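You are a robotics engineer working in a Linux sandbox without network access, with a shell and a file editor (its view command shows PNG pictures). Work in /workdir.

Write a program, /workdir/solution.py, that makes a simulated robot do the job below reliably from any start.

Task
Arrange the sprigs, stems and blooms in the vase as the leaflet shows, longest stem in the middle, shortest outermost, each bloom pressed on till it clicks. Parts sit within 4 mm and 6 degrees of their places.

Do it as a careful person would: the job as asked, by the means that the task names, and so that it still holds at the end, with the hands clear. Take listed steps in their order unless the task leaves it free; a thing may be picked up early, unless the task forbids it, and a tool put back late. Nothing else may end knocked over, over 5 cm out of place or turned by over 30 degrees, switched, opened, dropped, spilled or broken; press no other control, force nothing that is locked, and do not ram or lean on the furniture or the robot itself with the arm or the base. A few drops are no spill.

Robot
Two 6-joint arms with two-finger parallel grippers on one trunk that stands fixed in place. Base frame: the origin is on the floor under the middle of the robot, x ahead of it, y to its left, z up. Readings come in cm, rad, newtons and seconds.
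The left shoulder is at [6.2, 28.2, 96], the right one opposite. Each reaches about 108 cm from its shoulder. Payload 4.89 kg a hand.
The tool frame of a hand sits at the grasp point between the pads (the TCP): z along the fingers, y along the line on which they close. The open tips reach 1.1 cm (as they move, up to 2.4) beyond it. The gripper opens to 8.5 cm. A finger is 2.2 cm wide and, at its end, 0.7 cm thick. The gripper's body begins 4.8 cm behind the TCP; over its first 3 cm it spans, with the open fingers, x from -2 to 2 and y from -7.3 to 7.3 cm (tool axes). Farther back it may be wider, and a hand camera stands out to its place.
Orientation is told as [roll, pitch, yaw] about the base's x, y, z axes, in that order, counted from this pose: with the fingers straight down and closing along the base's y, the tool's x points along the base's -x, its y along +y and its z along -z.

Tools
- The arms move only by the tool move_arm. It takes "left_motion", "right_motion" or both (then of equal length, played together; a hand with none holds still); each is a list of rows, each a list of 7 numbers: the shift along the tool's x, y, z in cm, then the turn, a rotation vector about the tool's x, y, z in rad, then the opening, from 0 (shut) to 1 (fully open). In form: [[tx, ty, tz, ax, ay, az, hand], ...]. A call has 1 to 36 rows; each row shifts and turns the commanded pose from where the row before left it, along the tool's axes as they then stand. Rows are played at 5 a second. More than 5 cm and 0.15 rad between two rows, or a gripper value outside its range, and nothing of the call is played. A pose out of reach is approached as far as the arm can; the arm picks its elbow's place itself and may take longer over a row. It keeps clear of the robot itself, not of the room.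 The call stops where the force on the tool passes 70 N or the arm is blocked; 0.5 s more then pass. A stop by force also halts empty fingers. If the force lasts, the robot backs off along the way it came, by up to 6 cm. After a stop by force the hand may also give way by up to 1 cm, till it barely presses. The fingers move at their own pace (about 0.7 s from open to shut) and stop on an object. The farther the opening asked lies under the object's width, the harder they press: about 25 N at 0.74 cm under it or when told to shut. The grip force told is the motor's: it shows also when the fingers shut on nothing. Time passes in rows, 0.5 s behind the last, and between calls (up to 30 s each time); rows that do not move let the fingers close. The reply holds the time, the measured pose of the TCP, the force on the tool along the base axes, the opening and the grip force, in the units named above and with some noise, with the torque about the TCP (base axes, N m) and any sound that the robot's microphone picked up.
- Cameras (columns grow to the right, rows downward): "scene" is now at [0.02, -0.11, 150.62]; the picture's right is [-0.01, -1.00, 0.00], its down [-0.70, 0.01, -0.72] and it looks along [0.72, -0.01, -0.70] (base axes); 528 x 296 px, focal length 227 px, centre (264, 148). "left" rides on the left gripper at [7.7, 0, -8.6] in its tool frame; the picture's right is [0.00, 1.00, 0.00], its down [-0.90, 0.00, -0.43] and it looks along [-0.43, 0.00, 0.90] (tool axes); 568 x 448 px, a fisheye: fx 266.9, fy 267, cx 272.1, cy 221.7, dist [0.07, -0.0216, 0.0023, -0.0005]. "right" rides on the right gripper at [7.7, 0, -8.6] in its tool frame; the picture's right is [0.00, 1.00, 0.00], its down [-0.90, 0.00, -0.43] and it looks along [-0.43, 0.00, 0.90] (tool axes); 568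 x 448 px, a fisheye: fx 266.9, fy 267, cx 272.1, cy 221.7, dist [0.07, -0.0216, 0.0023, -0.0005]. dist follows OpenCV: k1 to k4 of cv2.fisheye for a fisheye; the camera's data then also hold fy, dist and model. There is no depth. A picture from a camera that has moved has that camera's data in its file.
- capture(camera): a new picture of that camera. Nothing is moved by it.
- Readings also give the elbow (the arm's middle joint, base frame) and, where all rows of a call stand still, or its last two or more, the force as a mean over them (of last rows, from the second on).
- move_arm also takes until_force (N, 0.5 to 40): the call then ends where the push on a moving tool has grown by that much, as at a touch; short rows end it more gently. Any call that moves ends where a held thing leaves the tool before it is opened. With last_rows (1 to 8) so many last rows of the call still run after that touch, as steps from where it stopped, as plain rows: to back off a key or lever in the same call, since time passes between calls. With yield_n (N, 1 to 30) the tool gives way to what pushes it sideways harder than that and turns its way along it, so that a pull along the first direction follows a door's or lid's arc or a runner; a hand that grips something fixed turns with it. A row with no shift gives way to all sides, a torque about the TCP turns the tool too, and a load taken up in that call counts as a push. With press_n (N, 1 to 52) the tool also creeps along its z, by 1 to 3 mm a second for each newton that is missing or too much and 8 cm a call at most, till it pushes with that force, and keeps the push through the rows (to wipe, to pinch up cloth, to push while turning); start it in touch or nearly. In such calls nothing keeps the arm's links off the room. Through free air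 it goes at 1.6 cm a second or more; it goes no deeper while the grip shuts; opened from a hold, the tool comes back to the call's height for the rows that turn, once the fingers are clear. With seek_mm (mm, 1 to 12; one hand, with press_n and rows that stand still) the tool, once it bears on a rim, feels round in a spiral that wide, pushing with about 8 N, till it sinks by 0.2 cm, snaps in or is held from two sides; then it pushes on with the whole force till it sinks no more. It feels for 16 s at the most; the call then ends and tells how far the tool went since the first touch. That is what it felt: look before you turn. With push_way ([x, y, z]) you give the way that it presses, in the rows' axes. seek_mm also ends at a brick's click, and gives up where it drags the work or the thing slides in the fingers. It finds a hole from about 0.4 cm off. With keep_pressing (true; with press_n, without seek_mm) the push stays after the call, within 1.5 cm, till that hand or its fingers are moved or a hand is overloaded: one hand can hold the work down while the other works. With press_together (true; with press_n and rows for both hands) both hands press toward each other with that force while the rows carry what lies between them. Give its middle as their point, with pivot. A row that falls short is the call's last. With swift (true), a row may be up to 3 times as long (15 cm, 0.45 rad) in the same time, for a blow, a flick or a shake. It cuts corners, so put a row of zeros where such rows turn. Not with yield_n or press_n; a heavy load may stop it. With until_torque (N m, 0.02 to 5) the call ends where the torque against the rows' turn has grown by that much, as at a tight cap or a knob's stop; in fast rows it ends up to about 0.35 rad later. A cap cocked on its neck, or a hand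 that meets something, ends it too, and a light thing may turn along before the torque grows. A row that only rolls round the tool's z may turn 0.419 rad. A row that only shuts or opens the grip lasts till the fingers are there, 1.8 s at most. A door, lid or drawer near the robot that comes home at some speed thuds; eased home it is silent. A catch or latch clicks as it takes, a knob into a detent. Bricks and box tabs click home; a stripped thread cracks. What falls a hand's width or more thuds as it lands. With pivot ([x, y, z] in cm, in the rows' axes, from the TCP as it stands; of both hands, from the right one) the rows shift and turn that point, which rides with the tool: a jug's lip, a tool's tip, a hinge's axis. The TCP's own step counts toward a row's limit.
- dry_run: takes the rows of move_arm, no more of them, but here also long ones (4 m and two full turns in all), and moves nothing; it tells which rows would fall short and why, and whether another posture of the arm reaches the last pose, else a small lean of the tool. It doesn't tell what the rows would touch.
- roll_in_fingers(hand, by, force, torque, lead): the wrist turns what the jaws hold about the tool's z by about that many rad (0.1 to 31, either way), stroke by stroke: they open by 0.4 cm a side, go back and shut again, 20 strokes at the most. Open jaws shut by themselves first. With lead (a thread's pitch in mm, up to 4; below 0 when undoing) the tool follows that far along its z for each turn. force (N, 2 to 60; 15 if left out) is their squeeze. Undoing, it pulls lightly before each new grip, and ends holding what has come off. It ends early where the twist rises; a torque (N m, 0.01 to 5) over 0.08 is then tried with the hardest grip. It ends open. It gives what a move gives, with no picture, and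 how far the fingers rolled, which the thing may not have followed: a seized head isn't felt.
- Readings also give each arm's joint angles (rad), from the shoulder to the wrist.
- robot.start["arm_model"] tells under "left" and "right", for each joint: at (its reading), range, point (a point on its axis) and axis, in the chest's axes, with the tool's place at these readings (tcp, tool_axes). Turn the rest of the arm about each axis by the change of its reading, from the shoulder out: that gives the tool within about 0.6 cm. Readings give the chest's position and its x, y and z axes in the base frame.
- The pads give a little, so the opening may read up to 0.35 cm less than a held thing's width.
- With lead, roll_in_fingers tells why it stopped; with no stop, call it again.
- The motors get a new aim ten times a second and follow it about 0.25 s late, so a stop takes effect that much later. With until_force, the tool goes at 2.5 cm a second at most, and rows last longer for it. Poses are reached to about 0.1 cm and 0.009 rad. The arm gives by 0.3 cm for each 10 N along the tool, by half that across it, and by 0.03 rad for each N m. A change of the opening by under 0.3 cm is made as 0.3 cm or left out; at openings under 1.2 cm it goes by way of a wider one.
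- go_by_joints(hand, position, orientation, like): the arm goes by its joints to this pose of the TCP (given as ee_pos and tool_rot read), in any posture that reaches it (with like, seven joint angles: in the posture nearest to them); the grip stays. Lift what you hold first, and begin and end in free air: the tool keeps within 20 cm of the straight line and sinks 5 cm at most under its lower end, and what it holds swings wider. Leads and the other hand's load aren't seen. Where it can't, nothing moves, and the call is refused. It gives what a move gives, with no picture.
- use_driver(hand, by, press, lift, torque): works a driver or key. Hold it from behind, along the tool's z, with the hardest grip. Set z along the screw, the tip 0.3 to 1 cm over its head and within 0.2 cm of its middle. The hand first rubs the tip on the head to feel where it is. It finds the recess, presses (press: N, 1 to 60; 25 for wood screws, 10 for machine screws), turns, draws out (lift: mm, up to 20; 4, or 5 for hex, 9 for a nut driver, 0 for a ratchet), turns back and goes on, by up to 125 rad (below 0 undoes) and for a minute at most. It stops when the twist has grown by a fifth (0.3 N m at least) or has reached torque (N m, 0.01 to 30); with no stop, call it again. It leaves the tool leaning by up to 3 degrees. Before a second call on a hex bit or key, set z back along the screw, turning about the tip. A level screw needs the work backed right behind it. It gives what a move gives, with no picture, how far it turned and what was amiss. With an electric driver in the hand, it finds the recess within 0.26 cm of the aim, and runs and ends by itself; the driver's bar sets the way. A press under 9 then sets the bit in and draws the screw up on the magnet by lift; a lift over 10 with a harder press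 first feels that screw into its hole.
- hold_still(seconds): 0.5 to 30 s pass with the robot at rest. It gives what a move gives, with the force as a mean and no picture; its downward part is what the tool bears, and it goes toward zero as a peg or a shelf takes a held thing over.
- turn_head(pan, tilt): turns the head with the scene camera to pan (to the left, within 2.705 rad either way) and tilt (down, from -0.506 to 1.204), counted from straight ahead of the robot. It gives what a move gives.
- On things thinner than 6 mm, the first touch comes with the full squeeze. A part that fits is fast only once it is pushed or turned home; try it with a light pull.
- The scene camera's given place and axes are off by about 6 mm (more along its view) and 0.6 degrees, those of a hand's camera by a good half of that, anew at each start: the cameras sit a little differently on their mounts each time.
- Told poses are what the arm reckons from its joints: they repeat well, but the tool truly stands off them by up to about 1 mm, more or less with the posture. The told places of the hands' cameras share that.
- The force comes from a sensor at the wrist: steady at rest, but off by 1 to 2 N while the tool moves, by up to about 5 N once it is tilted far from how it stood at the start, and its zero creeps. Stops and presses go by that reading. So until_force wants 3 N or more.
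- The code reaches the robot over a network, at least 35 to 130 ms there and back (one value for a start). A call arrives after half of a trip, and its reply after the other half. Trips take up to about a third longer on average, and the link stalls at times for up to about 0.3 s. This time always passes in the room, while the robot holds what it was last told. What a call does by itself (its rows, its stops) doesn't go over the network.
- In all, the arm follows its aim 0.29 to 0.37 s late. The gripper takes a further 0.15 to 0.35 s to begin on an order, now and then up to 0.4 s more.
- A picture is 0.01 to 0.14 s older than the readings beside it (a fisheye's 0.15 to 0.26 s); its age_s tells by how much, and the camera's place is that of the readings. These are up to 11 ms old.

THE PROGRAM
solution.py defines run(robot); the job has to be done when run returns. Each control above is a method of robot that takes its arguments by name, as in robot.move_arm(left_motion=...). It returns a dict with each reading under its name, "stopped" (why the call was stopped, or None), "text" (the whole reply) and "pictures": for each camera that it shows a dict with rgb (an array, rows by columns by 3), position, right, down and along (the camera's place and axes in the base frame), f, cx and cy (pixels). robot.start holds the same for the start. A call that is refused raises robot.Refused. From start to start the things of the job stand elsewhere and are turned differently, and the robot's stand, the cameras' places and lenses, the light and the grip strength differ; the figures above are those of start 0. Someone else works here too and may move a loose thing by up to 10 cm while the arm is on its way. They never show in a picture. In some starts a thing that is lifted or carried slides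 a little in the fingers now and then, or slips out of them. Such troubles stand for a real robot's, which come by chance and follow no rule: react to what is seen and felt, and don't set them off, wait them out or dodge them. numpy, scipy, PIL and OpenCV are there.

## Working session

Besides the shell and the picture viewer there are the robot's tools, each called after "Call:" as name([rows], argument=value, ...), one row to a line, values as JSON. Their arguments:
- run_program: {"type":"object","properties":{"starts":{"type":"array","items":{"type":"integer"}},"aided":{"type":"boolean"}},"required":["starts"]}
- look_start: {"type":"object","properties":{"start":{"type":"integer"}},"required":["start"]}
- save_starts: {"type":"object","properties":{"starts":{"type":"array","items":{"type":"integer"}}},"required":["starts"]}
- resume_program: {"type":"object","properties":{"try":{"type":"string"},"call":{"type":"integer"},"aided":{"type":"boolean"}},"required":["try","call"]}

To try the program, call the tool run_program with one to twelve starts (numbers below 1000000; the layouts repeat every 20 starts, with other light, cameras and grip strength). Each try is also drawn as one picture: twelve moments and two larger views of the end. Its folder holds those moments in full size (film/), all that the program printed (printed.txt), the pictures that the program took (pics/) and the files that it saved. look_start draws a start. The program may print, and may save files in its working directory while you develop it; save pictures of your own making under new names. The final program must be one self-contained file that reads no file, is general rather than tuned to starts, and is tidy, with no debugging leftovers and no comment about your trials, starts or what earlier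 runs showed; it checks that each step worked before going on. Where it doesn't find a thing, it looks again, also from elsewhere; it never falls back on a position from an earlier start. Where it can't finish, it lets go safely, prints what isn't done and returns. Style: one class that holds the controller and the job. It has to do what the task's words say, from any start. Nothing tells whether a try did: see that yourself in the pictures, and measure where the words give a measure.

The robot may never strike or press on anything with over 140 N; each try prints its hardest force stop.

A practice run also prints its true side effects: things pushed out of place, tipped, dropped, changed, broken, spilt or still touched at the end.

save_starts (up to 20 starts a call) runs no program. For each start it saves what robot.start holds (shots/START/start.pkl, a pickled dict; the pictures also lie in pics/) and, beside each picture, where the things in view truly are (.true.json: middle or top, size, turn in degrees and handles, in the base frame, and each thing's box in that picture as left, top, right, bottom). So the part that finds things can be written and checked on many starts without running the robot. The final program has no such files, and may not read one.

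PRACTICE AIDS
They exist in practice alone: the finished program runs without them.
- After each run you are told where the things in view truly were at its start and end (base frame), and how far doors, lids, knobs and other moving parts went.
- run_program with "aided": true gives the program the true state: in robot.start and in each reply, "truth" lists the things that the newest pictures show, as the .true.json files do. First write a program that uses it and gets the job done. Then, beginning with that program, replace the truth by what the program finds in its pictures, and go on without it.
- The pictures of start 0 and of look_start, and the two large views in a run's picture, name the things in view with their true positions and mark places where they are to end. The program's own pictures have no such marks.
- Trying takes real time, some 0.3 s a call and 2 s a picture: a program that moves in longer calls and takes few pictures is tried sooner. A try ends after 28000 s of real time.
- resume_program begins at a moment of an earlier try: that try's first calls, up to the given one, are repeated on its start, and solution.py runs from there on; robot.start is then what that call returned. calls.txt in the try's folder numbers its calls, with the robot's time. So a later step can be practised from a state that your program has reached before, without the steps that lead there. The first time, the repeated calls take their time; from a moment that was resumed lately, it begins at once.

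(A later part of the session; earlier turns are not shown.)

```bash
cd /workdir; cat dev/build.sh; wc -l src/*; cat src/00_head.py src/10_init.py src/20_arms.py
```

```text
#!/bin/bash
# build.sh [extra files]: src + extras -> solution.py ; src alone -> dev/sol.py
cd /workdir; cat src/*.py > dev/sol.py; cat src/*.py "$@" > solution.py; python3 -m py_compile solution.py
   87 src/00_head.py
   39 src/10_init.py
  256 src/20_arms.py
  109 src/30_cam.py
   80 src/40_vase.py
   99 src/50_rod.py
  670 total
"""Arranges sprigs, stems and blooms in the vase as the leaflet shows.

Lengths are in cm and angles in rad. A pose is a 4 x 4 matrix in the base frame.
A part is a line: its foot, and the axis that points up once it stands in the vase.
"""
from types import SimpleNamespace

import cv2
import numpy as np
from scipy import ndimage
from scipy.optimize import least_squares
from scipy.spatial.transform import Rotation

HANDS = ("left", "right")
OTHER = {"left": "right", "right": "left"}
AHEAD, LEFT, UP = np.eye(3)

# The arm (right one; the left is its mirror image) and the gripper.
SHOULDER = np.array([6.0, -42.0, 96.0])
UPPER_ARM, FOREARM, WRIST_SIDE, WRIST_AHEAD, TOOL = 42.5, 39.2, 13.4, 10.0, 24.2
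JOINT_LOW = np.array([-1.2, -1.0, 0.22, -0.9, 0.4, -3.0])
JOINT_HIGH = np.array([1.4, 1.85, 2.6, 4.5, 2.74, 3.0])
PARKED = np.array([-0.1, -0.1, 1.75, 1.85, 1.57, -0.1])
FULL_GAP = 8.5
MARGIN = 1.8
ROW_SHIFT, ROW_TURN = 4.7, 0.143

# The kit.
VASE_HALF = np.array([10.0, 3.8, 3.25])
HOLES = np.array([[x, 1.8, 0] for x in (-8, -4, 0, 4, 8)] + [[x, -2.2, 0] for x in (-6, 0, 6)])
ROD_RADIUS = 0.25
STALK = 6.4


def unit(v):
    return v / np.maximum(np.linalg.norm(v, axis=-1, keepdims=True), 1e-12)


def pose(rotation=np.eye(3), position=np.zeros(3)):
    rotation, position = np.asarray(rotation), np.asarray(position)
    result = np.zeros(np.broadcast_shapes(rotation.shape[:-2], position.shape[:-1]) + (4, 4))
    result[..., :3, :3], result[..., :3, 3], result[..., 3, 3] = rotation, position, 1
    return result


def carry(frame, points):
    """Points given in a frame (or in each of several), seen from outside it."""
    moved = np.atleast_2d(points) @ np.swapaxes(frame[..., :3, :3], -1, -2) + frame[..., None, :3, 3]
    return moved[..., 0, :] if np.ndim(points) == 1 else moved


def shifted(frame, by):
    return pose(frame[..., :3, :3], frame[..., :3, 3] + by)


def turn(vector):
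    return Rotation.from_rotvec(vector).as_matrix()


def swing(start, end):
    """The least rotation that takes one direction into another."""
    normal = np.cross(start, end)
    return turn(unit(normal) * np.arctan2(np.linalg.norm(normal), start @ end))


def angle(a, b):
    return np.arccos(np.clip(np.sum(a * b, axis=-1), -1, 1))


def line_frame(foot, axis):
    """A pose with its origin at the foot and its z along the axis."""
    side = unit(np.cross(UP if abs(axis[2]) < 0.9 else AHEAD, axis))
    return pose(np.c_[side, np.cross(axis, side), axis], foot)


def combinations(*values):
    return [grid.ravel() for grid in np.meshgrid(*values, indexing="ij")]


def distances(a, b):
    squares = (a * a).sum(-1)[..., :, None] + (b * b).sum(-1)[..., None, :] - 2 * a @ np.swapaxes(b, -1, -2)
    return np.sqrt(np.maximum(squares, 0))


class FlowerArranger:
    """The controller of both arms, their cameras, and the job."""

    def __init__(self, robot):
        self.robot = robot
        self.state = robot.start
        self.random = np.random.default_rng(0)
        self.opening = {hand: min(self.gap(hand) / FULL_GAP, 1.0) for hand in HANDS}
        self.held = dict.fromkeys(HANDS)
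        self.mount = {hand: np.linalg.inv(self.tool(hand)) @ self.told_frame(robot.start["pictures"][hand])
                      for hand in HANDS}
        self.lens_fix = {hand: np.eye(4) for hand in HANDS}
        self.table = min(self.tool(hand)[2, 3] for hand in HANDS) - 25
        self.far_limit = 100.0
        self.vase = None
        self.boards = {}
        self.parts = []

    # ---------------------------------------------------------------- the things' shapes

    @staticmethod
    def part_balls(part, frame):
        """Balls that cover a part."""
        if part.kind == "bloom":
            around = np.arange(10) * np.pi / 5
            balls = [(1.45 * np.cos(a), 1.45 * np.sin(a), 2.65, 1.02) for a in around]
            balls += [(0, 0, 0.4, 0.45), (0, 0, 1.1, 0.55), (0, 0, 2.5, 1.3)]
        elif part.kind == "sprig":
            balls = [(0, 0, height, 0.3) for height in np.arange(0.25, STALK, 0.5)]
            balls += [(0, 0, 7.2, 0.9), (0, 0, 8.6, 1.9), (0, 0, 9.8, 1.3)]
        else:
            balls = [(0, 0, height, 0.32) for height in np.linspace(0.25, part.length - 0.25, int(part.length / 0.6))]
        balls = np.array(balls, float)
        return np.c_[carry(frame, balls[:, :3]), balls[:, 3]]

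    def boxes(self):
        """The vase and the boards as boxes: their poses and half sizes."""
        boxes = [box for board in self.boards.values() for box in board]
        if self.vase is not None:
            boxes.append((shifted(self.vase, -VASE_HALF[2] * UP), VASE_HALF))
        return boxes

    # ---------------------------------------------------------------- the arms' geometry

    @staticmethod
    def forward(hand, joints):
        """For rows of joint angles: the tool's poses, and balls (x, y, z, radius) that cover the links."""
        q = np.atleast_2d(joints).T[..., None]
        out = np.cos(q[0]) * AHEAD + np.sin(q[0]) * LEFT
        side = np.cross(UP, out)

        def leaning(by):
            return np.sin(by) * out + np.cos(by) * UP

        elbow = SHOULDER + UPPER_ARM * leaning(q[1])
        wrist = elbow + FOREARM * leaning(q[1] + q[2])
        pitch = q[1] + q[2] - q[3]
        link = leaning(pitch + np.pi / 2)
        knee = wrist + WRIST_SIDE * side
        z = np.cos(q[4]) * side - np.sin(q[4]) * leaning(pitch)
        x = -np.cos(q[5]) * link - np.sin(q[5]) * np.cross(z, link)
        tool = pose(np.stack([x, np.cross(z, x), z], -1), knee + WRIST_AHEAD * link + TOOL * z)
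        balls = [(elbow + (wrist - elbow) * t, 6.5 - 1.5 * t) for t in np.linspace(0, 1, 9)]
        balls += [(elbow + 13.8 * side, 8.0), (wrist + 6 * side, 4.8), (knee, 5.0),
                  (knee - 3.5 * link, 4.8), (knee + 5 * link, 4.6)]
        links = np.stack([np.c_[centre, np.full(len(centre), radius)] for centre, radius in balls], 1)
        if hand == "left":
            mirror = np.array([1.0, -1.0, 1.0, 1.0])
            return tool * mirror * mirror[:, None], links * mirror
        return tool, links

    @staticmethod
    def inverse(hand, tools):
        """The joint angles for each pose of the tool, NaN where it is out of reach."""
        tools = np.reshape(tools, (-1, 4, 4))
        if hand == "left":
            mirror = np.array([1.0, -1.0, 1.0, 1.0])
            tools = tools * mirror * mirror[:, None]
        x, z = tools[:, :3, 0], tools[:, :3, 2]
        centre = tools[:, :3, 3] - TOOL * z - SHOULDER
        with np.errstate(invalid="ignore"):
            base = np.arctan2(centre[:, 1], centre[:, 0]) - np.arcsin(WRIST_SIDE / np.hypot(*centre[:, :2].T))
            out = np.c_[np.cos(base), np.sin(base), 0 * base]
            pitch = np.arctan2(-(z * out).sum(1), -z[:, 2])
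            link = np.cos(pitch)[:, None] * out - np.sin(pitch)[:, None] * UP
            wrist = centre - WRIST_AHEAD * link
            far, high = (wrist * out).sum(1), wrist[:, 2]
            elbow = np.arccos((far ** 2 + high ** 2 - UPPER_ARM ** 2 - FOREARM ** 2) / (2 * UPPER_ARM * FOREARM))
            lift = np.arctan2(far, high) - np.arctan2(FOREARM * np.sin(elbow), UPPER_ARM + FOREARM * np.cos(elbow))
            roll = np.arctan2((x * np.cross(link, z)).sum(1), -(x * link).sum(1))
            joints = np.c_[base, lift, elbow, lift + elbow - pitch, angle(z, np.cross(UP, out)), roll]
            joints[~np.all((joints > JOINT_LOW) & (joints < JOINT_HIGH), axis=1)] = np.nan
        return joints

    @staticmethod
    def tip_reach(gap):
        """How far the finger tips lie beyond the TCP."""
        return np.sqrt(5.72 ** 2 - (gap / 2 - 0.55) ** 2) - 3.32

    def hand_balls(self, gap):
        """Balls in the tool's frame that cover the gripper and, as the last four, its camera."""
        tip, pad = self.tip_reach(gap), gap / 2
        finger = [(0.75, pad + 0.37, tip - 0.35, 0.38), (0.25, pad + 0.37, tip - 0.35, 0.38)]
        finger += [(0.45, pad + 0.68, tip - back, 0.7) for back in (1.3, 2.3, 3.3)]
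        finger += [(0.5, pad + 0.9, tip - 4.6, 1.0), (0.5, pad + 2.3, tip - 5.1, 1.05),
                   (0.7, pad / 2 + 4.2, tip / 2 - 6.3, 1.25), (0.7, 5.7, -7.6, 1.35),
                   (0.8, pad / 2 + 1.2, tip / 2 - 5.7, 1.15), (0.0, 2.0, -7.2, 2.4)]
        balls = {(sx * x, sy * y, z, radius) for x, y, z, radius in finger for sx in (-1, 1) for sy in (-1, 1)}
        body = [(0, 0, z, radius) for z, radius in ((-11.2, 4.1), (-15, 4.2), (-19.5, 4.6), (-24.2, 5), (-27.7, 4.8))]
        body += [(-4.3, y, z, 1.8) for y in (-0.9, 0.9) for z in (-9.5, -11.5)] + [(5, 0, -11.8, 1.8)]
        camera = [(x, y, z, 2.0) for x, z in ((7.4, -10.4), (9.2, -9.5)) for y in (-1, 1)]
        return np.array(sorted(balls) + body + camera)

    def arm_balls(self, hand, joints, gap=None, load=True):
        """For rows of joint angles: all balls of the arm, the hand and, if asked, what it holds."""
        tools, links = self.forward(hand, joints)
        local = self.hand_balls(self.gap(hand) if gap is None else gap)
        if load and self.held[hand]:
            local = np.vstack([self.part_balls(self.held[hand], self.held[hand].in_hand), local])
        radii = np.broadcast_to(local[:, 3:], (len(tools), len(local), 1))
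        return np.concatenate([links, np.concatenate([carry(tools, local[:, :3]), radii], -1)], 1)

    # ---------------------------------------------------------------- clearances

    @staticmethod
    def between(balls, others):
        """The least distance between two sets of balls, for each row of sets."""
        if not others.shape[-2]:
            return np.full(len(balls), np.inf)
        balls, others = balls.astype(np.float32), others.astype(np.float32)
        others = np.broadcast_to(others, (len(balls),) + others.shape[-2:])
        least = []
        for first in range(0, len(balls), 64):
            a, b = balls[first:first + 64], others[first:first + 64]
            origin = a[:, -1:, :3]
            gaps = distances(a[..., :3] - origin, b[..., :3] - origin) - a[..., 3, None] - b[:, None, :, 3]
            least.append(gaps.min((1, 2)))
        return np.concatenate(least) if least else np.zeros(0)

    @staticmethod
    def from_box(balls, frame, half):
        beyond = np.abs(carry(np.linalg.inv(frame), balls[..., :3])) - half
        return np.linalg.norm(np.maximum(beyond, 0), axis=-1) + np.minimum(beyond.max(-1), 0) - balls[..., 3]

    def from_fixtures(self, balls):
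        """The distance from the table, the boards, the vase and the unexplored space behind them."""
        height = balls[..., 2] - self.table
        gaps = np.minimum(height, 0.8 * (self.far_limit + 0.75 * height - balls[..., 0])) - balls[..., 3]
        for frame, half in self.boxes():
            gaps = np.minimum(gaps, self.from_box(balls, frame, half))
        return gaps.min(-1)

    def standing_balls(self, without=()):
        """The balls of all parts whose places are known and that no hand holds."""
        balls = [self.part_balls(part, part.frame) for part in self.parts
                 if part.frame is not None and not any(part is skipped for skipped in without)]
        return np.vstack(balls + [np.zeros((0, 4))])

    def from_things(self, balls, without=()):
        return np.minimum(self.from_fixtures(balls), self.between(balls, self.standing_balls(without)))

    def room(self, postures):
        """The clearance of both arms (rows of 2 x 6 angles) from the things and from each other."""
        balls = []
        for index, hand in enumerate(HANDS):
            still = not np.ptp(postures[:, index], axis=0).any()
            balls.append(self.arm_balls(hand, postures[:1 if still else None, index]))
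        gaps = [np.minimum(self.from_things(arm), (arm[:, -40:, 0] - 20).min(1)) for arm in balls]
        gaps.append(self.between(*sorted(balls, key=len, reverse=True)) - 0.5)
        return np.stack(np.broadcast_arrays(*gaps), 1)

    # ---------------------------------------------------------------- moving

    def tool(self, hand):
        rotation = Rotation.from_euler("xyz", self.state[hand + "_tool_rot"]).as_matrix()
        return pose(rotation * [-1, 1, -1], self.state[hand + "_ee_pos"])

    def joints(self, hand):
        return np.delete(self.state[hand + "_joint angles"], 2)

    def gap(self, hand):
        return self.state[hand + "_finger_gap"]

    def rows(self, hand, tools):
        """Rows that lead from the present pose through the given ones."""
        path = np.concatenate([[self.tool(hand)], tools])
        steps = np.linalg.inv(path[:-1]) @ path[1:]
        turns = Rotation.from_matrix(steps[:, :3, :3]).as_rotvec()
        return np.c_[steps[:, :3, 3], turns, np.full(len(steps), self.opening[hand])].tolist()

    def play(self, motions, rest=0, **options):
        """Plays rows for one or both hands. Tells whether they ran without a stop."""
        motions = {hand: rows + [[0.0] * 6 + [self.opening[hand]]] * rest for hand, rows in motions.items()}
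        for first in range(0, max(map(len, motions.values())), 36):
            self.state = self.robot.move_arm(
                **{hand + "_motion": rows[first:first + 36] for hand, rows in motions.items()}, **options)
            if self.state["stopped"]:
                return False
        return True

    def straight(self, hand, goal, step=ROW_SHIFT):
        """Evenly spaced poses on the straight way from the tool to a goal."""
        start = self.tool(hand)
        shift = goal[:3, 3] - start[:3, 3]
        twist = Rotation.from_matrix(goal[:3, :3] @ start[:3, :3].T).as_rotvec()
        count = int(max(np.linalg.norm(shift) / step, np.linalg.norm(twist) / ROW_TURN)) + 1
        share = np.arange(1, count + 1)[:, None] / count
        return pose(turn(share * twist) @ start[:3, :3], start[:3, 3] + share * shift)

    def slide(self, hand, goal, step=ROW_SHIFT, rest=0, **options):
        return self.play({hand: self.rows(hand, self.straight(hand, goal, step))}, rest, **options)

    def set_gap(self, hand, gap):
        self.opening[hand] = float(np.clip(gap / FULL_GAP, 0, 1))
        self.play({hand: []}, rest=1)

    def spaced(self, start, end, fineness=1):
        """Postures on the line between two, as far apart as a row may go."""
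        share = np.linspace(0, 1, 25)
        line = start + share[:, None, None] * (end - start)
        cost = np.abs(np.diff(line, axis=0)).max((1, 2)) / 0.2
        for index, hand in enumerate(HANDS):
            tools = self.forward(hand, line[:, index])[0]
            steps = np.linalg.inv(tools[:-1]) @ tools[1:]
            cost = np.maximum(cost, np.linalg.norm(steps[:, :3, 3], axis=1) / ROW_SHIFT)
            cost = np.maximum(cost, Rotation.from_matrix(steps[:, :3, :3]).magnitude() / ROW_TURN)
        total = np.r_[0, np.cumsum(cost + 1e-9)]
        marks = np.linspace(0, total[-1], int(total[-1] * fineness) + 2)[1:]
        return start + np.interp(marks, total, share)[:, None, None] * (end - start)

    def route(self, start, goal):
        """Corner postures of a free way for both arms, or None."""
        ends = np.array([start, goal])
        end_room = self.room(ends)

        def free(a, b):
            line = self.spaced(a, b, 3)
            away = np.abs(line[:, None] - ends).max((2, 3))
            needed = np.minimum(MARGIN, (end_room - 0.15 + 4 * away[..., None]).min(1))
            return bool(np.all(self.room(line) >= needed))

        def rows_needed(*corners):
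            return sum(np.abs(b - a).max() for a, b in zip(corners, corners[1:]))

        if free(start, goal):
            return [goal]
        moving = np.abs(goal - start).max(1) > 1e-6
        exits = [[end] + self.retreats(end, moving) for end in ends]
        ways = [[a, b] for a in exits[0] for b in exits[1]]
        for a in exits[0][::2]:
            for b in exits[1][::2]:
                ways += [[a, np.array([a[0], b[1]]), b], [a, np.array([b[0], a[1]]), b]]
        ways.sort(key=lambda way: rows_needed(start, *way, goal))
        for _ in range(300):
            a, b = (options[self.random.integers(len(options))] for options in exits)
            mix = self.random.dirichlet([1, 1, 1], 2)
            middle = mix[:, :1] * a + mix[:, 1:2] * b + mix[:, 2:] * PARKED + self.random.normal(0, 0.12, (2, 6))
            ways.append([a, np.clip(middle, JOINT_LOW, JOINT_HIGH), b])
        known = {}
        for way in ways:
            corners = [start] + way + [goal]
            legs = [(a, b) for a, b in zip(corners, corners[1:]) if np.any(a != b)]
            keys = [a.tobytes() + b.tobytes() for a, b in legs]
            if all(known.get(key, True) for key in keys) and all(
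                    known[key] if key in known else known.setdefault(key, free(*leg)) for key, leg in zip(keys, legs)):
                return [b for _, b in legs]
        return None

    def retreats(self, posture, moving):
        """Postures with the moving hands drawn back or raised."""
        options = []
        for back, rise in ((0, 7), (6, 0), (5, 9), (12, 3), (9, 17), (20, 10)):
            option = posture.copy()
            for index in np.flatnonzero(moving):
                tool = self.forward(HANDS[index], posture[index])[0][0]
                for inward in (0, 3, 6, 10):
                    joints = self.inverse(HANDS[index], shifted(tool, rise * UP - back * tool[:3, 2] - inward * AHEAD))[0]
                    if np.isfinite(joints[0]):
                        option[index] = joints
                        break
            options.append(option)
        return options

    def travel(self, goals, rest=1):
        """Brings one or both hands to joint angles by a free way. Tells whether they got there."""
        start = np.array([self.joints(hand) for hand in HANDS])
        goal = np.array([goals.get(hand, start[index]) for index, hand in enumerate(HANDS)])
        corners = self.route(start, goal)
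        if corners is None:
            return False
        legs = [self.spaced(a, b) for a, b in zip([start] + corners, corners)]
        line = np.concatenate([np.concatenate([leg, leg[-1:]]) for leg in legs])[:-1]
        tools = {hand: self.forward(hand, line[:, index])[0] for index, hand in enumerate(HANDS)
                 if hand in goals or np.ptp(line[:, index], axis=0).any()}
        if not self.play({hand: self.rows(hand, way) for hand, way in tools.items()}, rest):
            return False
        return all(np.linalg.norm(self.tool(hand)[:3, 3] - way[-1, :3, 3]) < 1 for hand, way in tools.items())
```

```bash
cd /workdir; cat src/30_cam.py src/40_vase.py src/50_rod.py; cat dev/dbg.py dev/off.py
```

```text
    # ---------------------------------------------------------------- cameras

    @staticmethod
    def told_frame(picture):
        axes = Rotation.from_matrix(np.c_[picture["right"], picture["down"], picture["along"]])
        return pose(axes.as_matrix(), picture["position"])

    @staticmethod
    def lens_pixels(lens, local):
        """Where points given in a fisheye camera's frame appear in its picture."""
        off_axis = np.hypot(local[..., 0], local[..., 1]) + 1e-9
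        theta = np.minimum(np.arctan2(off_axis, local[..., 2]), 1.5)
        scale = theta * np.polyval([*lens["dist"][::-1], 1], theta ** 2) / off_axis
        return local[..., :2] * scale[..., None] * [lens["f"], lens["fy"]] + [lens["cx"], lens["cy"]]

    def pixels(self, view, points):
        return self.lens_pixels(view.lens, (points - view.frame[:3, 3]) @ view.frame[:3, :3])

    @staticmethod
    def rays(view, pixels):
        lens = view.lens
        flat = (pixels - np.array([lens["cx"], lens["cy"]])) / [lens["f"], lens["fy"]]
        radius = theta = np.linalg.norm(flat, axis=-1, keepdims=True)
        for _ in range(6):
            theta = radius / np.polyval([*lens["dist"][::-1], 1], theta ** 2)
        return np.concatenate([unit(flat) * np.sin(theta), np.cos(theta)], -1) @ view.frame[:3, :3].T

    def sample(self, view, image, points):
        """The values of an image of this view at a two-dimensional array of points."""
        at = self.pixels(view, points).astype(np.float32)
        return cv2.remap(image, at[..., 0], at[..., 1], cv2.INTER_LINEAR)

    def take(self, hand):
        """A new picture of a hand's camera, with neutral things made grey."""
        picture = self.robot.capture(camera=hand)["pictures"][hand]
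        return self.make_view(hand, picture)

    def make_view(self, hand, picture):
        rgb = picture["rgb"].astype(np.float32)
        brightest = rgb.max(-1)
        neutral = rgb[(brightest > 60) & (brightest < 245) & (rgb.min(-1) > 0.72 * brightest)]
        if len(neutral):
            rgb /= np.median(neutral / neutral.mean(-1, keepdims=True), axis=0)
        told = self.told_frame(picture)
        return SimpleNamespace(
            hand=hand, lens=picture, rgb=rgb, told=told, frame=told @ self.lens_fix[hand],
            green=rgb @ np.float32([-0.6, 1, -0.4]),
            robot=np.vstack([self.arm_balls(side, self.joints(side), load=False)[0, :-4 if side == hand else None]
                             for side in HANDS]))

    @staticmethod
    def blocked(eyes, points, balls):
        """For each eye and each point: whether one of the balls lies between them."""
        sight = points - eyes[..., None, :]
        far = np.linalg.norm(sight, axis=-1)[..., None]
        centres = balls[..., :3] - eyes[..., None, :]
        along = (sight / far) @ np.swapaxes(centres, -1, -2)
        reach = (centres ** 2).sum(-1) - balls[..., 3] ** 2
        return np.any((along > 0) & (along < far) & (along ** 2 > reach[..., None, :]), -1)

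    @staticmethod
    def in_picture(lens, at, border=6):
        height, width = lens["rgb"].shape[:2]
        inside = np.all((at > border) & (at < [width - border, height - border]), -1)
        return inside & (np.linalg.norm(at - [lens["cx"], lens["cy"]], axis=-1) < 1.1 * lens["f"] - border)

    def open_to(self, view, points):
        """Which points lie in the picture and are not hidden by the robot."""
        return self.in_picture(view.lens, self.pixels(view, points)) & ~self.blocked(view.frame[:3, 3], points, view.robot)

    def viewpoints(self, hand, points, elevations, ranges, other_joints=None, without=(), share=1.0):
        """Postures from which a hand's camera sees the points, with the camera's places."""
        middle = points.mean(0)
        azimuth, elevation, far, aside, roll = combinations(
            np.radians(np.arange(0, 360, 15)), np.radians(elevations), ranges, (0.1, 0.45),
            np.radians([-90, -60, -30, 0, 30, 60, 90, 180]))
        sight = -np.c_[np.cos(elevation) * np.cos(azimuth), np.cos(elevation) * np.sin(azimuth), np.sin(elevation)]
        right = np.c_[np.sin(azimuth), -np.cos(azimuth), 0 * azimuth]
        axes = np.stack([right, np.cross(sight, right), sight], -1) @ turn(np.outer(roll, UP)) @ turn(np.outer(-aside, AHEAD))
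        cameras = pose(axes, middle - far[:, None] * sight)
        joints = self.inverse(hand, cameras @ np.linalg.inv(self.mount[hand] @ self.lens_fix[hand]))
        keep = np.isfinite(joints[:, 0]) & (joints[:, 2] > 0.35)
        joints, cameras = joints[keep], cameras[keep]
        eyes = cameras[:, :3, 3]
        own = self.arm_balls(hand, joints)
        other = self.arm_balls(OTHER[hand], self.joints(OTHER[hand]) if other_joints is None else other_joints)[0]
        bare = self.arm_balls(OTHER[hand], self.joints(OTHER[hand]) if other_joints is None else other_joints, load=False)[0]
        lens = self.robot.start["pictures"][hand]
        seen = self.in_picture(lens, self.lens_pixels(lens, carry(np.linalg.inv(cameras), points)), 25)
        seen &= ~self.blocked(eyes, points, own[:, :-4] + [0, 0, 0, 0.15])
        seen &= ~self.blocked(eyes, points, np.vstack([bare, self.standing_balls(without)]))
        keep = seen.mean(1) >= share
        keep[keep] = (self.from_things(own[keep]) > MARGIN + 0.4) & (self.between(own[keep], other) > MARGIN + 0.9)
        return joints[keep], eyes[keep], seen[keep]

    def view_pair(self, hand, points, options, penalty=0, apart=1.1):
        """Of several viewpoints, two that are near at hand and see the points from different sides."""
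        joints, eyes, seen = options
        if len(joints) < 2:
            return []
        cost = penalty + 4 * (1 - seen.mean(1)) + 0.06 * np.linalg.norm(eyes - points.mean(0), axis=1)
        first = cost + 0.5 * np.abs(joints - self.joints(hand)).max(1)
        best = np.argsort(first)[:60]
        sight = unit(eyes - points.mean(0))
        spread = np.arcsin(np.linalg.norm(np.cross(sight[best, None], sight), axis=-1).clip(0, 1))
        total = first[best, None] + cost + 0.7 * np.abs(joints[best, None] - joints).max(-1) + 6 * np.maximum(apart - spread, 0)
        a, b = np.unravel_index(total.argmin(), total.shape)
        return [joints[best[a]], joints[b]]

    # ---------------------------------------------------------------- finding the vase

    def ring_match(self, view, middle, half, cell):
        """How well each spot of a level square looks like a ringed hole, and the spots' offsets."""
        size = int(0.88 / cell)
        radius = np.hypot(*np.meshgrid(*[np.arange(-size, size + 1) * cell] * 2))
        ring = 1 - 0.8 * np.clip((0.31 - radius) / cell + 0.5, 0, 1)
        ring -= 0.6 * np.clip((0.07 - np.abs(radius - 0.58)) / cell + 0.5, 0, 1)
        blur = 0.0028 * np.linalg.norm(middle - view.frame[:3, 3]) / cell
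        ring = cv2.GaussianBlur(ring.astype(np.float32), (0, 0), blur, borderType=cv2.BORDER_REPLICATE)
        offsets = np.arange(-int(half / cell) - size, int(half / cell) + size + 1) * cell
        x, y = np.meshgrid(offsets, offsets, indexing="ij")
        patch = self.sample(view, view.rgb[..., 0], middle + np.stack([x, y, 0 * x], -1))
        mean = cv2.blur(patch, ring.shape)
        contrast = np.sqrt(np.maximum(cv2.blur(patch * patch, ring.shape) - mean * mean, 0)) / (mean + 20)
        match = cv2.matchTemplate(patch, ring, cv2.TM_CCOEFF_NORMED)
        return match * np.minimum(contrast[size:-size, size:-size] / 0.06, 1), offsets[size:-size]

    def spot_vase(self, view, middle, half):
        """The best fit of the hole pattern in a level square: its score and the pose of the vase's top."""
        match, offsets = self.ring_match(view, middle, half, 0.12)
        peaks = np.argwhere((match == ndimage.maximum_filter(match, 15)) & (match > 0.45))
        if not len(peaks):
            return 0.0, None
        peaks = peaks[np.argsort(-match[tuple(peaks.T)])[:16]]
        turns = turn(np.outer(np.radians(np.arange(0, 360, 1.5)), UP))
        patterns = (HOLES @ np.swapaxes(turns, 1, 2))[..., :2] / 0.12
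        centres = peaks[:, None, None] - patterns
        cells = np.rint(centres[:, :, :, None] + patterns[:, None]).astype(int).clip(0, len(match) - 1)
        scores = (ndimage.maximum_filter(match, 3).clip(0) ** 2)[cells[..., 0], cells[..., 1]].sum(-1)
        best = np.unravel_index(scores.argmax(), scores.shape)
        return scores[best], pose(turns[best[1]], middle + np.r_[offsets[0] + 0.12 * centres[best], 0])

    def ring_pixels(self, view, vase, half=0.5):
        """The indices and the exact pixels of the open holes that a view shows."""
        indices, found = [], []
        places = carry(vase, HOLES)
        for index in np.flatnonzero(self.open_to(view, places)):
            match, offsets = self.ring_match(view, places[index], half, 0.04)
            peak = np.array(np.unravel_index(match.argmax(), match.shape))
            if match.max() > 0.8 and 0 < peak.min() and peak.max() < len(match) - 1:
                lines = np.array([match[peak[0] - 1:peak[0] + 2, peak[1]], match[peak[0], peak[1] - 1:peak[1] + 2]])
                fine = (lines @ [0.5, 0, -0.5]) / (lines @ [1, -2, 1])
                indices.append(index)
                found.append(self.pixels(view, places[index] + np.r_[offsets[peak] + 0.04 * fine, 0]))
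        return indices, np.reshape(found, (-1, 2))

    def calibrate(self, views):
        """Finds how the cameras truly sit on the hands, and the vase, from views of its holes."""
        sightings = []
        for view in views:
            score, vase = self.spot_vase(view, self.vase[:3, 3], 13)
            if score > 2.2:
                sightings.append((view, *self.ring_pixels(view, vase)))
        sightings = [sighting for sighting in sightings if len(sighting[1]) >= 4]
        if any(sum(view.hand == hand for view, _, _ in sightings) < 3 for hand in HANDS):
            return False

        def unpack(x):
            fixes = {hand: pose(turn(fix[3:]), fix[:3]) for hand, fix in zip(HANDS, x[4:16].reshape(2, 6))}
            return self.vase @ pose(turn(x[3] * UP), x[:3]), fixes

        def misfit(x):
            vase, fixes = unpack(x)
            errors = []
            for view, indices, found in sightings:
                places = carry(vase, HOLES[indices]) + x[16:] * (0.5 if view.hand == "left" else -0.5)
                errors.append(self.lens_pixels(view.lens, carry(np.linalg.inv(view.told @ fixes[view.hand]), places)) - found)
            return np.concatenate(errors).ravel()

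        spread = np.r_[[5.0] * 4, ([0.4] * 3 + [0.007] * 3) * 2, [0.05] * 3]
        x = least_squares(lambda x: np.r_[misfit(x), 0.3 * x / spread], np.zeros(19), loss="soft_l1").x
        if np.median(np.abs(misfit(x))) > 0.5:
            return False
        self.vase, self.lens_fix = unpack(x)
        self.table = self.vase[2, 3] - 2 * VASE_HALF[2]
        for view in views:
            view.frame = view.told @ self.lens_fix[view.hand]
        return True

    # ---------------------------------------------------------------- measuring stems and stalks

    def trace_rod(self, view, frame, span, reach, ends, radius=ROD_RADIUS):
        """Follows a green rod between two heights of its frame, up to `reach` from where it is expected.

        Gives rays (direction, height on the rod or None) that meet the rod's axis; `ends` lists the heights
        at which the green stops, each with the way it goes on from there.
        """
        cell = 0.04
        foot, axis, eye = frame[:3, 3], frame[:3, 2], view.frame[:3, 3]
        if np.linalg.norm(np.cross(axis, unit(foot - eye))) < 0.35:
            return []
        side = unit(np.cross(axis, foot - eye))
        heights = np.arange(span[0], span[1], 0.25)
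        heights = heights[self.open_to(view, foot + heights[:, None] * axis)]
        if len(heights) < 4:
            return []

        def strip(at, line, across):
            middles = foot + at[:, None] * axis + np.polyval(line, at)[:, None] * side
            return self.sample(view, view.green, middles[:, None] + across[:, None] * side)

        def profiles(line, across):
            return np.mean([strip(heights + nudge, line, across) for nudge in (-0.08, 0, 0.08)], axis=0)

        width = int(2 * radius / cell) | 1
        across = np.arange(-int(reach / cell) - width, int(reach / cell) + width + 1) * cell
        band = ndimage.uniform_filter1d(profiles([0, 0], across), width, axis=1)
        ridge = band - 0.5 * (np.roll(band, width, 1) + np.roll(band, -width, 1))
        ridge = np.clip(np.minimum(ridge, band), -10, 25)
        share = (heights - heights[0]) / np.ptp(heights)
        columns = np.arange(width, len(across) - width)
        cells = np.rint(columns[:, None, None] * (1 - share) + columns[:, None] * share).astype(int)
        scores = ridge[np.arange(len(heights)), cells].mean(-1)
        scores -= 0.8 * np.abs(across[columns, None] - across[columns]) / max(np.ptp(heights) / 4, 1)
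        best = np.unravel_index(scores.argmax(), scores.shape)
        line = np.polyfit(heights[[0, -1]], across[columns[list(best)]], 1)

        half = int((radius + 0.3) / cell)
        rows = profiles(line, np.arange(-half, half + 1) * cell)
        core = rows[:, half - 3:half + 4].mean(1)
        rises = [core - flank[:, :3].mean(1) for flank in (rows, rows[:, ::-1])]
        reaches = [np.clip(1 - (core[:, None] - flank[:, :half]) / np.maximum(rise, 1e-3)[:, None], 0, 1).sum(1) * cell
                   for flank, rise in zip((rows, rows[:, ::-1]), rises)]
        clean = (np.minimum(*rises) > np.maximum(5, 0.45 * core)) & (np.abs(sum(reaches) - 2 * radius) < 0.16)
        if clean.sum() < max(4, 0.3 * len(heights)):
            return []
        used, off = heights[clean], (reaches[1] - reaches[0])[clean] / 2
        line = line + least_squares(lambda x: np.polyval(x, used) - off, [0, 0], loss="cauchy", f_scale=0.02).x

        def ray(height):
            return unit(foot + height * axis + np.polyval(line, height) * side - eye)

        found = [(ray(used[0]), None), (ray(used[-1]), None)]
        level = np.median(core[clean])
        for height, onward in ends:
            at = height + onward * np.arange(-reach - 0.5, reach + 0.5, cell)
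            rows = strip(at, line, np.arange(-half, half + 1) * cell)
            green = rows[:, half - 3:half + 4].mean(1) - np.minimum(rows[:, :3].mean(1), rows[:, -3:].mean(1)).clip(0)
            cut = np.cumsum((np.minimum(green, level) - 0.45 * level)[::-1])[::-1].argmax()
            sharp = 6 <= cut < len(at) - 6 and green[cut - 6:cut - 3].mean() < 0.3 * level < green[cut + 3:cut + 6].mean()
            if sharp and self.open_to(view, foot + (at[cut] + np.array([[-0.15], [0.15]])) * axis).all():
                slant = abs(unit(foot + height * axis - eye) @ axis)
                found.append((ray(at[cut] + onward * 0.7 * radius * slant / np.sqrt(1 - slant ** 2)), height))
        return found

    @staticmethod
    def nudged(frame, x, pivot=0.0):
        """A part's frame, shifted by x[:3] and tipped by x[3:5] about a height on its axis."""
        tip = turn([x[3], x[4], 0])
        return frame @ pose(tip, np.asarray(x[:3]) + pivot * (UP - tip[:, 2]))

    @staticmethod
    def ray_misses(frame, traces):
        """By how much rays miss a part's axis, or their heights on it."""
        foot, axis = frame[:3, 3], frame[:3, 2]
        misses = []
        for eye, ray, height in traces:
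            if height is None:
                misses.append((foot - eye) @ unit(np.cross(axis, ray)))
            else:
                misses.append(0.4 * (foot + height * axis - eye) @ unit(axis - (axis @ ray) * ray))
        return np.array(misses)

    def measure_rod(self, views, frame, span, ends, reach=1.2):
        """The frame of a rod as the views show it, or None if they don't agree on one."""
        for width in (reach, 0.5):
            traces = [[(view.frame[:3, 3], *ray) for ray in self.trace_rod(view, frame, span, width, ends)] for view in views]
            normals = [unit(np.cross(trace[0][1], trace[1][1])) for trace in traces if trace]
            traces = sum(traces, [])
            if not any(np.linalg.norm(np.cross(a, b)) > 0.3 for a in normals for b in normals):
                return None
            if all(height is None for _, _, height in traces) and ends and width != reach:
                return None
            fit = least_squares(lambda x: np.r_[self.ray_misses(self.nudged(frame, x), traces), 0.01 * x],
                                np.zeros(5), loss="soft_l1", f_scale=0.05)
            frame = self.nudged(frame, fit.x)
        return frame if np.abs(fit.fun).max() < 0.2 else None


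# ======================= development wrapper
import pickle as _pk, time as _tm
np.set_printoptions(precision=2, suppress=True, linewidth=200)
def log(*a): print(*a, file=open('log.txt', 'a'))
class Tap:
    def __init__(s, robot):
        s.r = robot; s.start = robot.start; s.Refused = robot.Refused; s.n = 0; s.last = robot.start; s.job = None
    def __getattr__(s, name):
        def call(**kw):
            r = getattr(s.r, name)(**kw); s.n += 1
            if name == 'capture':
                p = r['pictures'][kw['camera']]
                _pk.dump(dict(picture=p, hand=kw['camera'], state={k: v for k, v in s.last.items() if k not in ('pictures', 'text')}, truth=r.get('truth'),
                              fix=s.job and s.job.lens_fix, vase=s.job and s.job.vase), open(f'c{s.n:03d}.pkl', 'wb'))
                log(s.n, 'capture', kw['camera'])
            elif 'time' in r:
                s.last = r
                extra = [l for l in r['text'].split('\n') if not l.startswith(('left_', 'right_', 'chest', 'head', 'time', 'left j', 'right j', 'stopped'))]
                hs = [h for h in HANDS if h + '_motion' in kw] or HANDS
                log(s.n, name[:4], 't', r['time'], {k: (len(v) if 'motion' in k else v) for k, v in kw.items()},
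                    *[f"| {h[0]} {r[h + '_ee_pos']} {r[h + '_tool_rot']} F{r[h + '_wrist_force']} gap {r[h + '_finger_gap']} {r[h + '_grip_force']}" for h in hs], r['stopped'] or '', extra or '')
            return r
        return call
def said(job):
    return [l for l in job.state['text'].split('\n') if not l.startswith(('left_', 'right_', 'chest', 'head', 'time', 'left j', 'right j'))]
def tr(job, key, zmin=0):
    return [(t['name'], t['centre'], t['yaw'], t['tilt']) for t in (job.state.get('truth') or []) if key in t['name'] and t['centre'][2] > zmin]
def rpy(r, p=(0, 0, 0)):
    return pose(Rotation.from_euler('xyz', np.radians(r)).as_matrix() * [-1, 1, -1], np.array(p, float))
import sys,pickle,glob,json,time,os
sys.path.insert(0,'/workdir/dev')
os.system('cat /workdir/src/*.py > /workdir/dev/sol.py')
from sol import *
np.set_printoptions(precision=2,suppress=True,linewidth=200)
def job_for(s):
    return FlowerArranger(SimpleNamespace(start=pickle.load(open(f'/workdir/shots/{s%20}/start.pkl','rb')),Refused=RuntimeError))
def view_of(job,f,fix=True):
    c=pickle.load(open(f,'rb'))
    job.state=c['state']
    if 'picture' in c:
        if fix and c['fix']: job.lens_fix=c['fix']
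        v=job.make_view(c['hand'],c['picture'])
    else: v=job.make_view(c['hand'],c)
    v.state=c['state']; v.truth=c.get('truth'); v.vase=c.get('vase'); v.file=f
    return v
```

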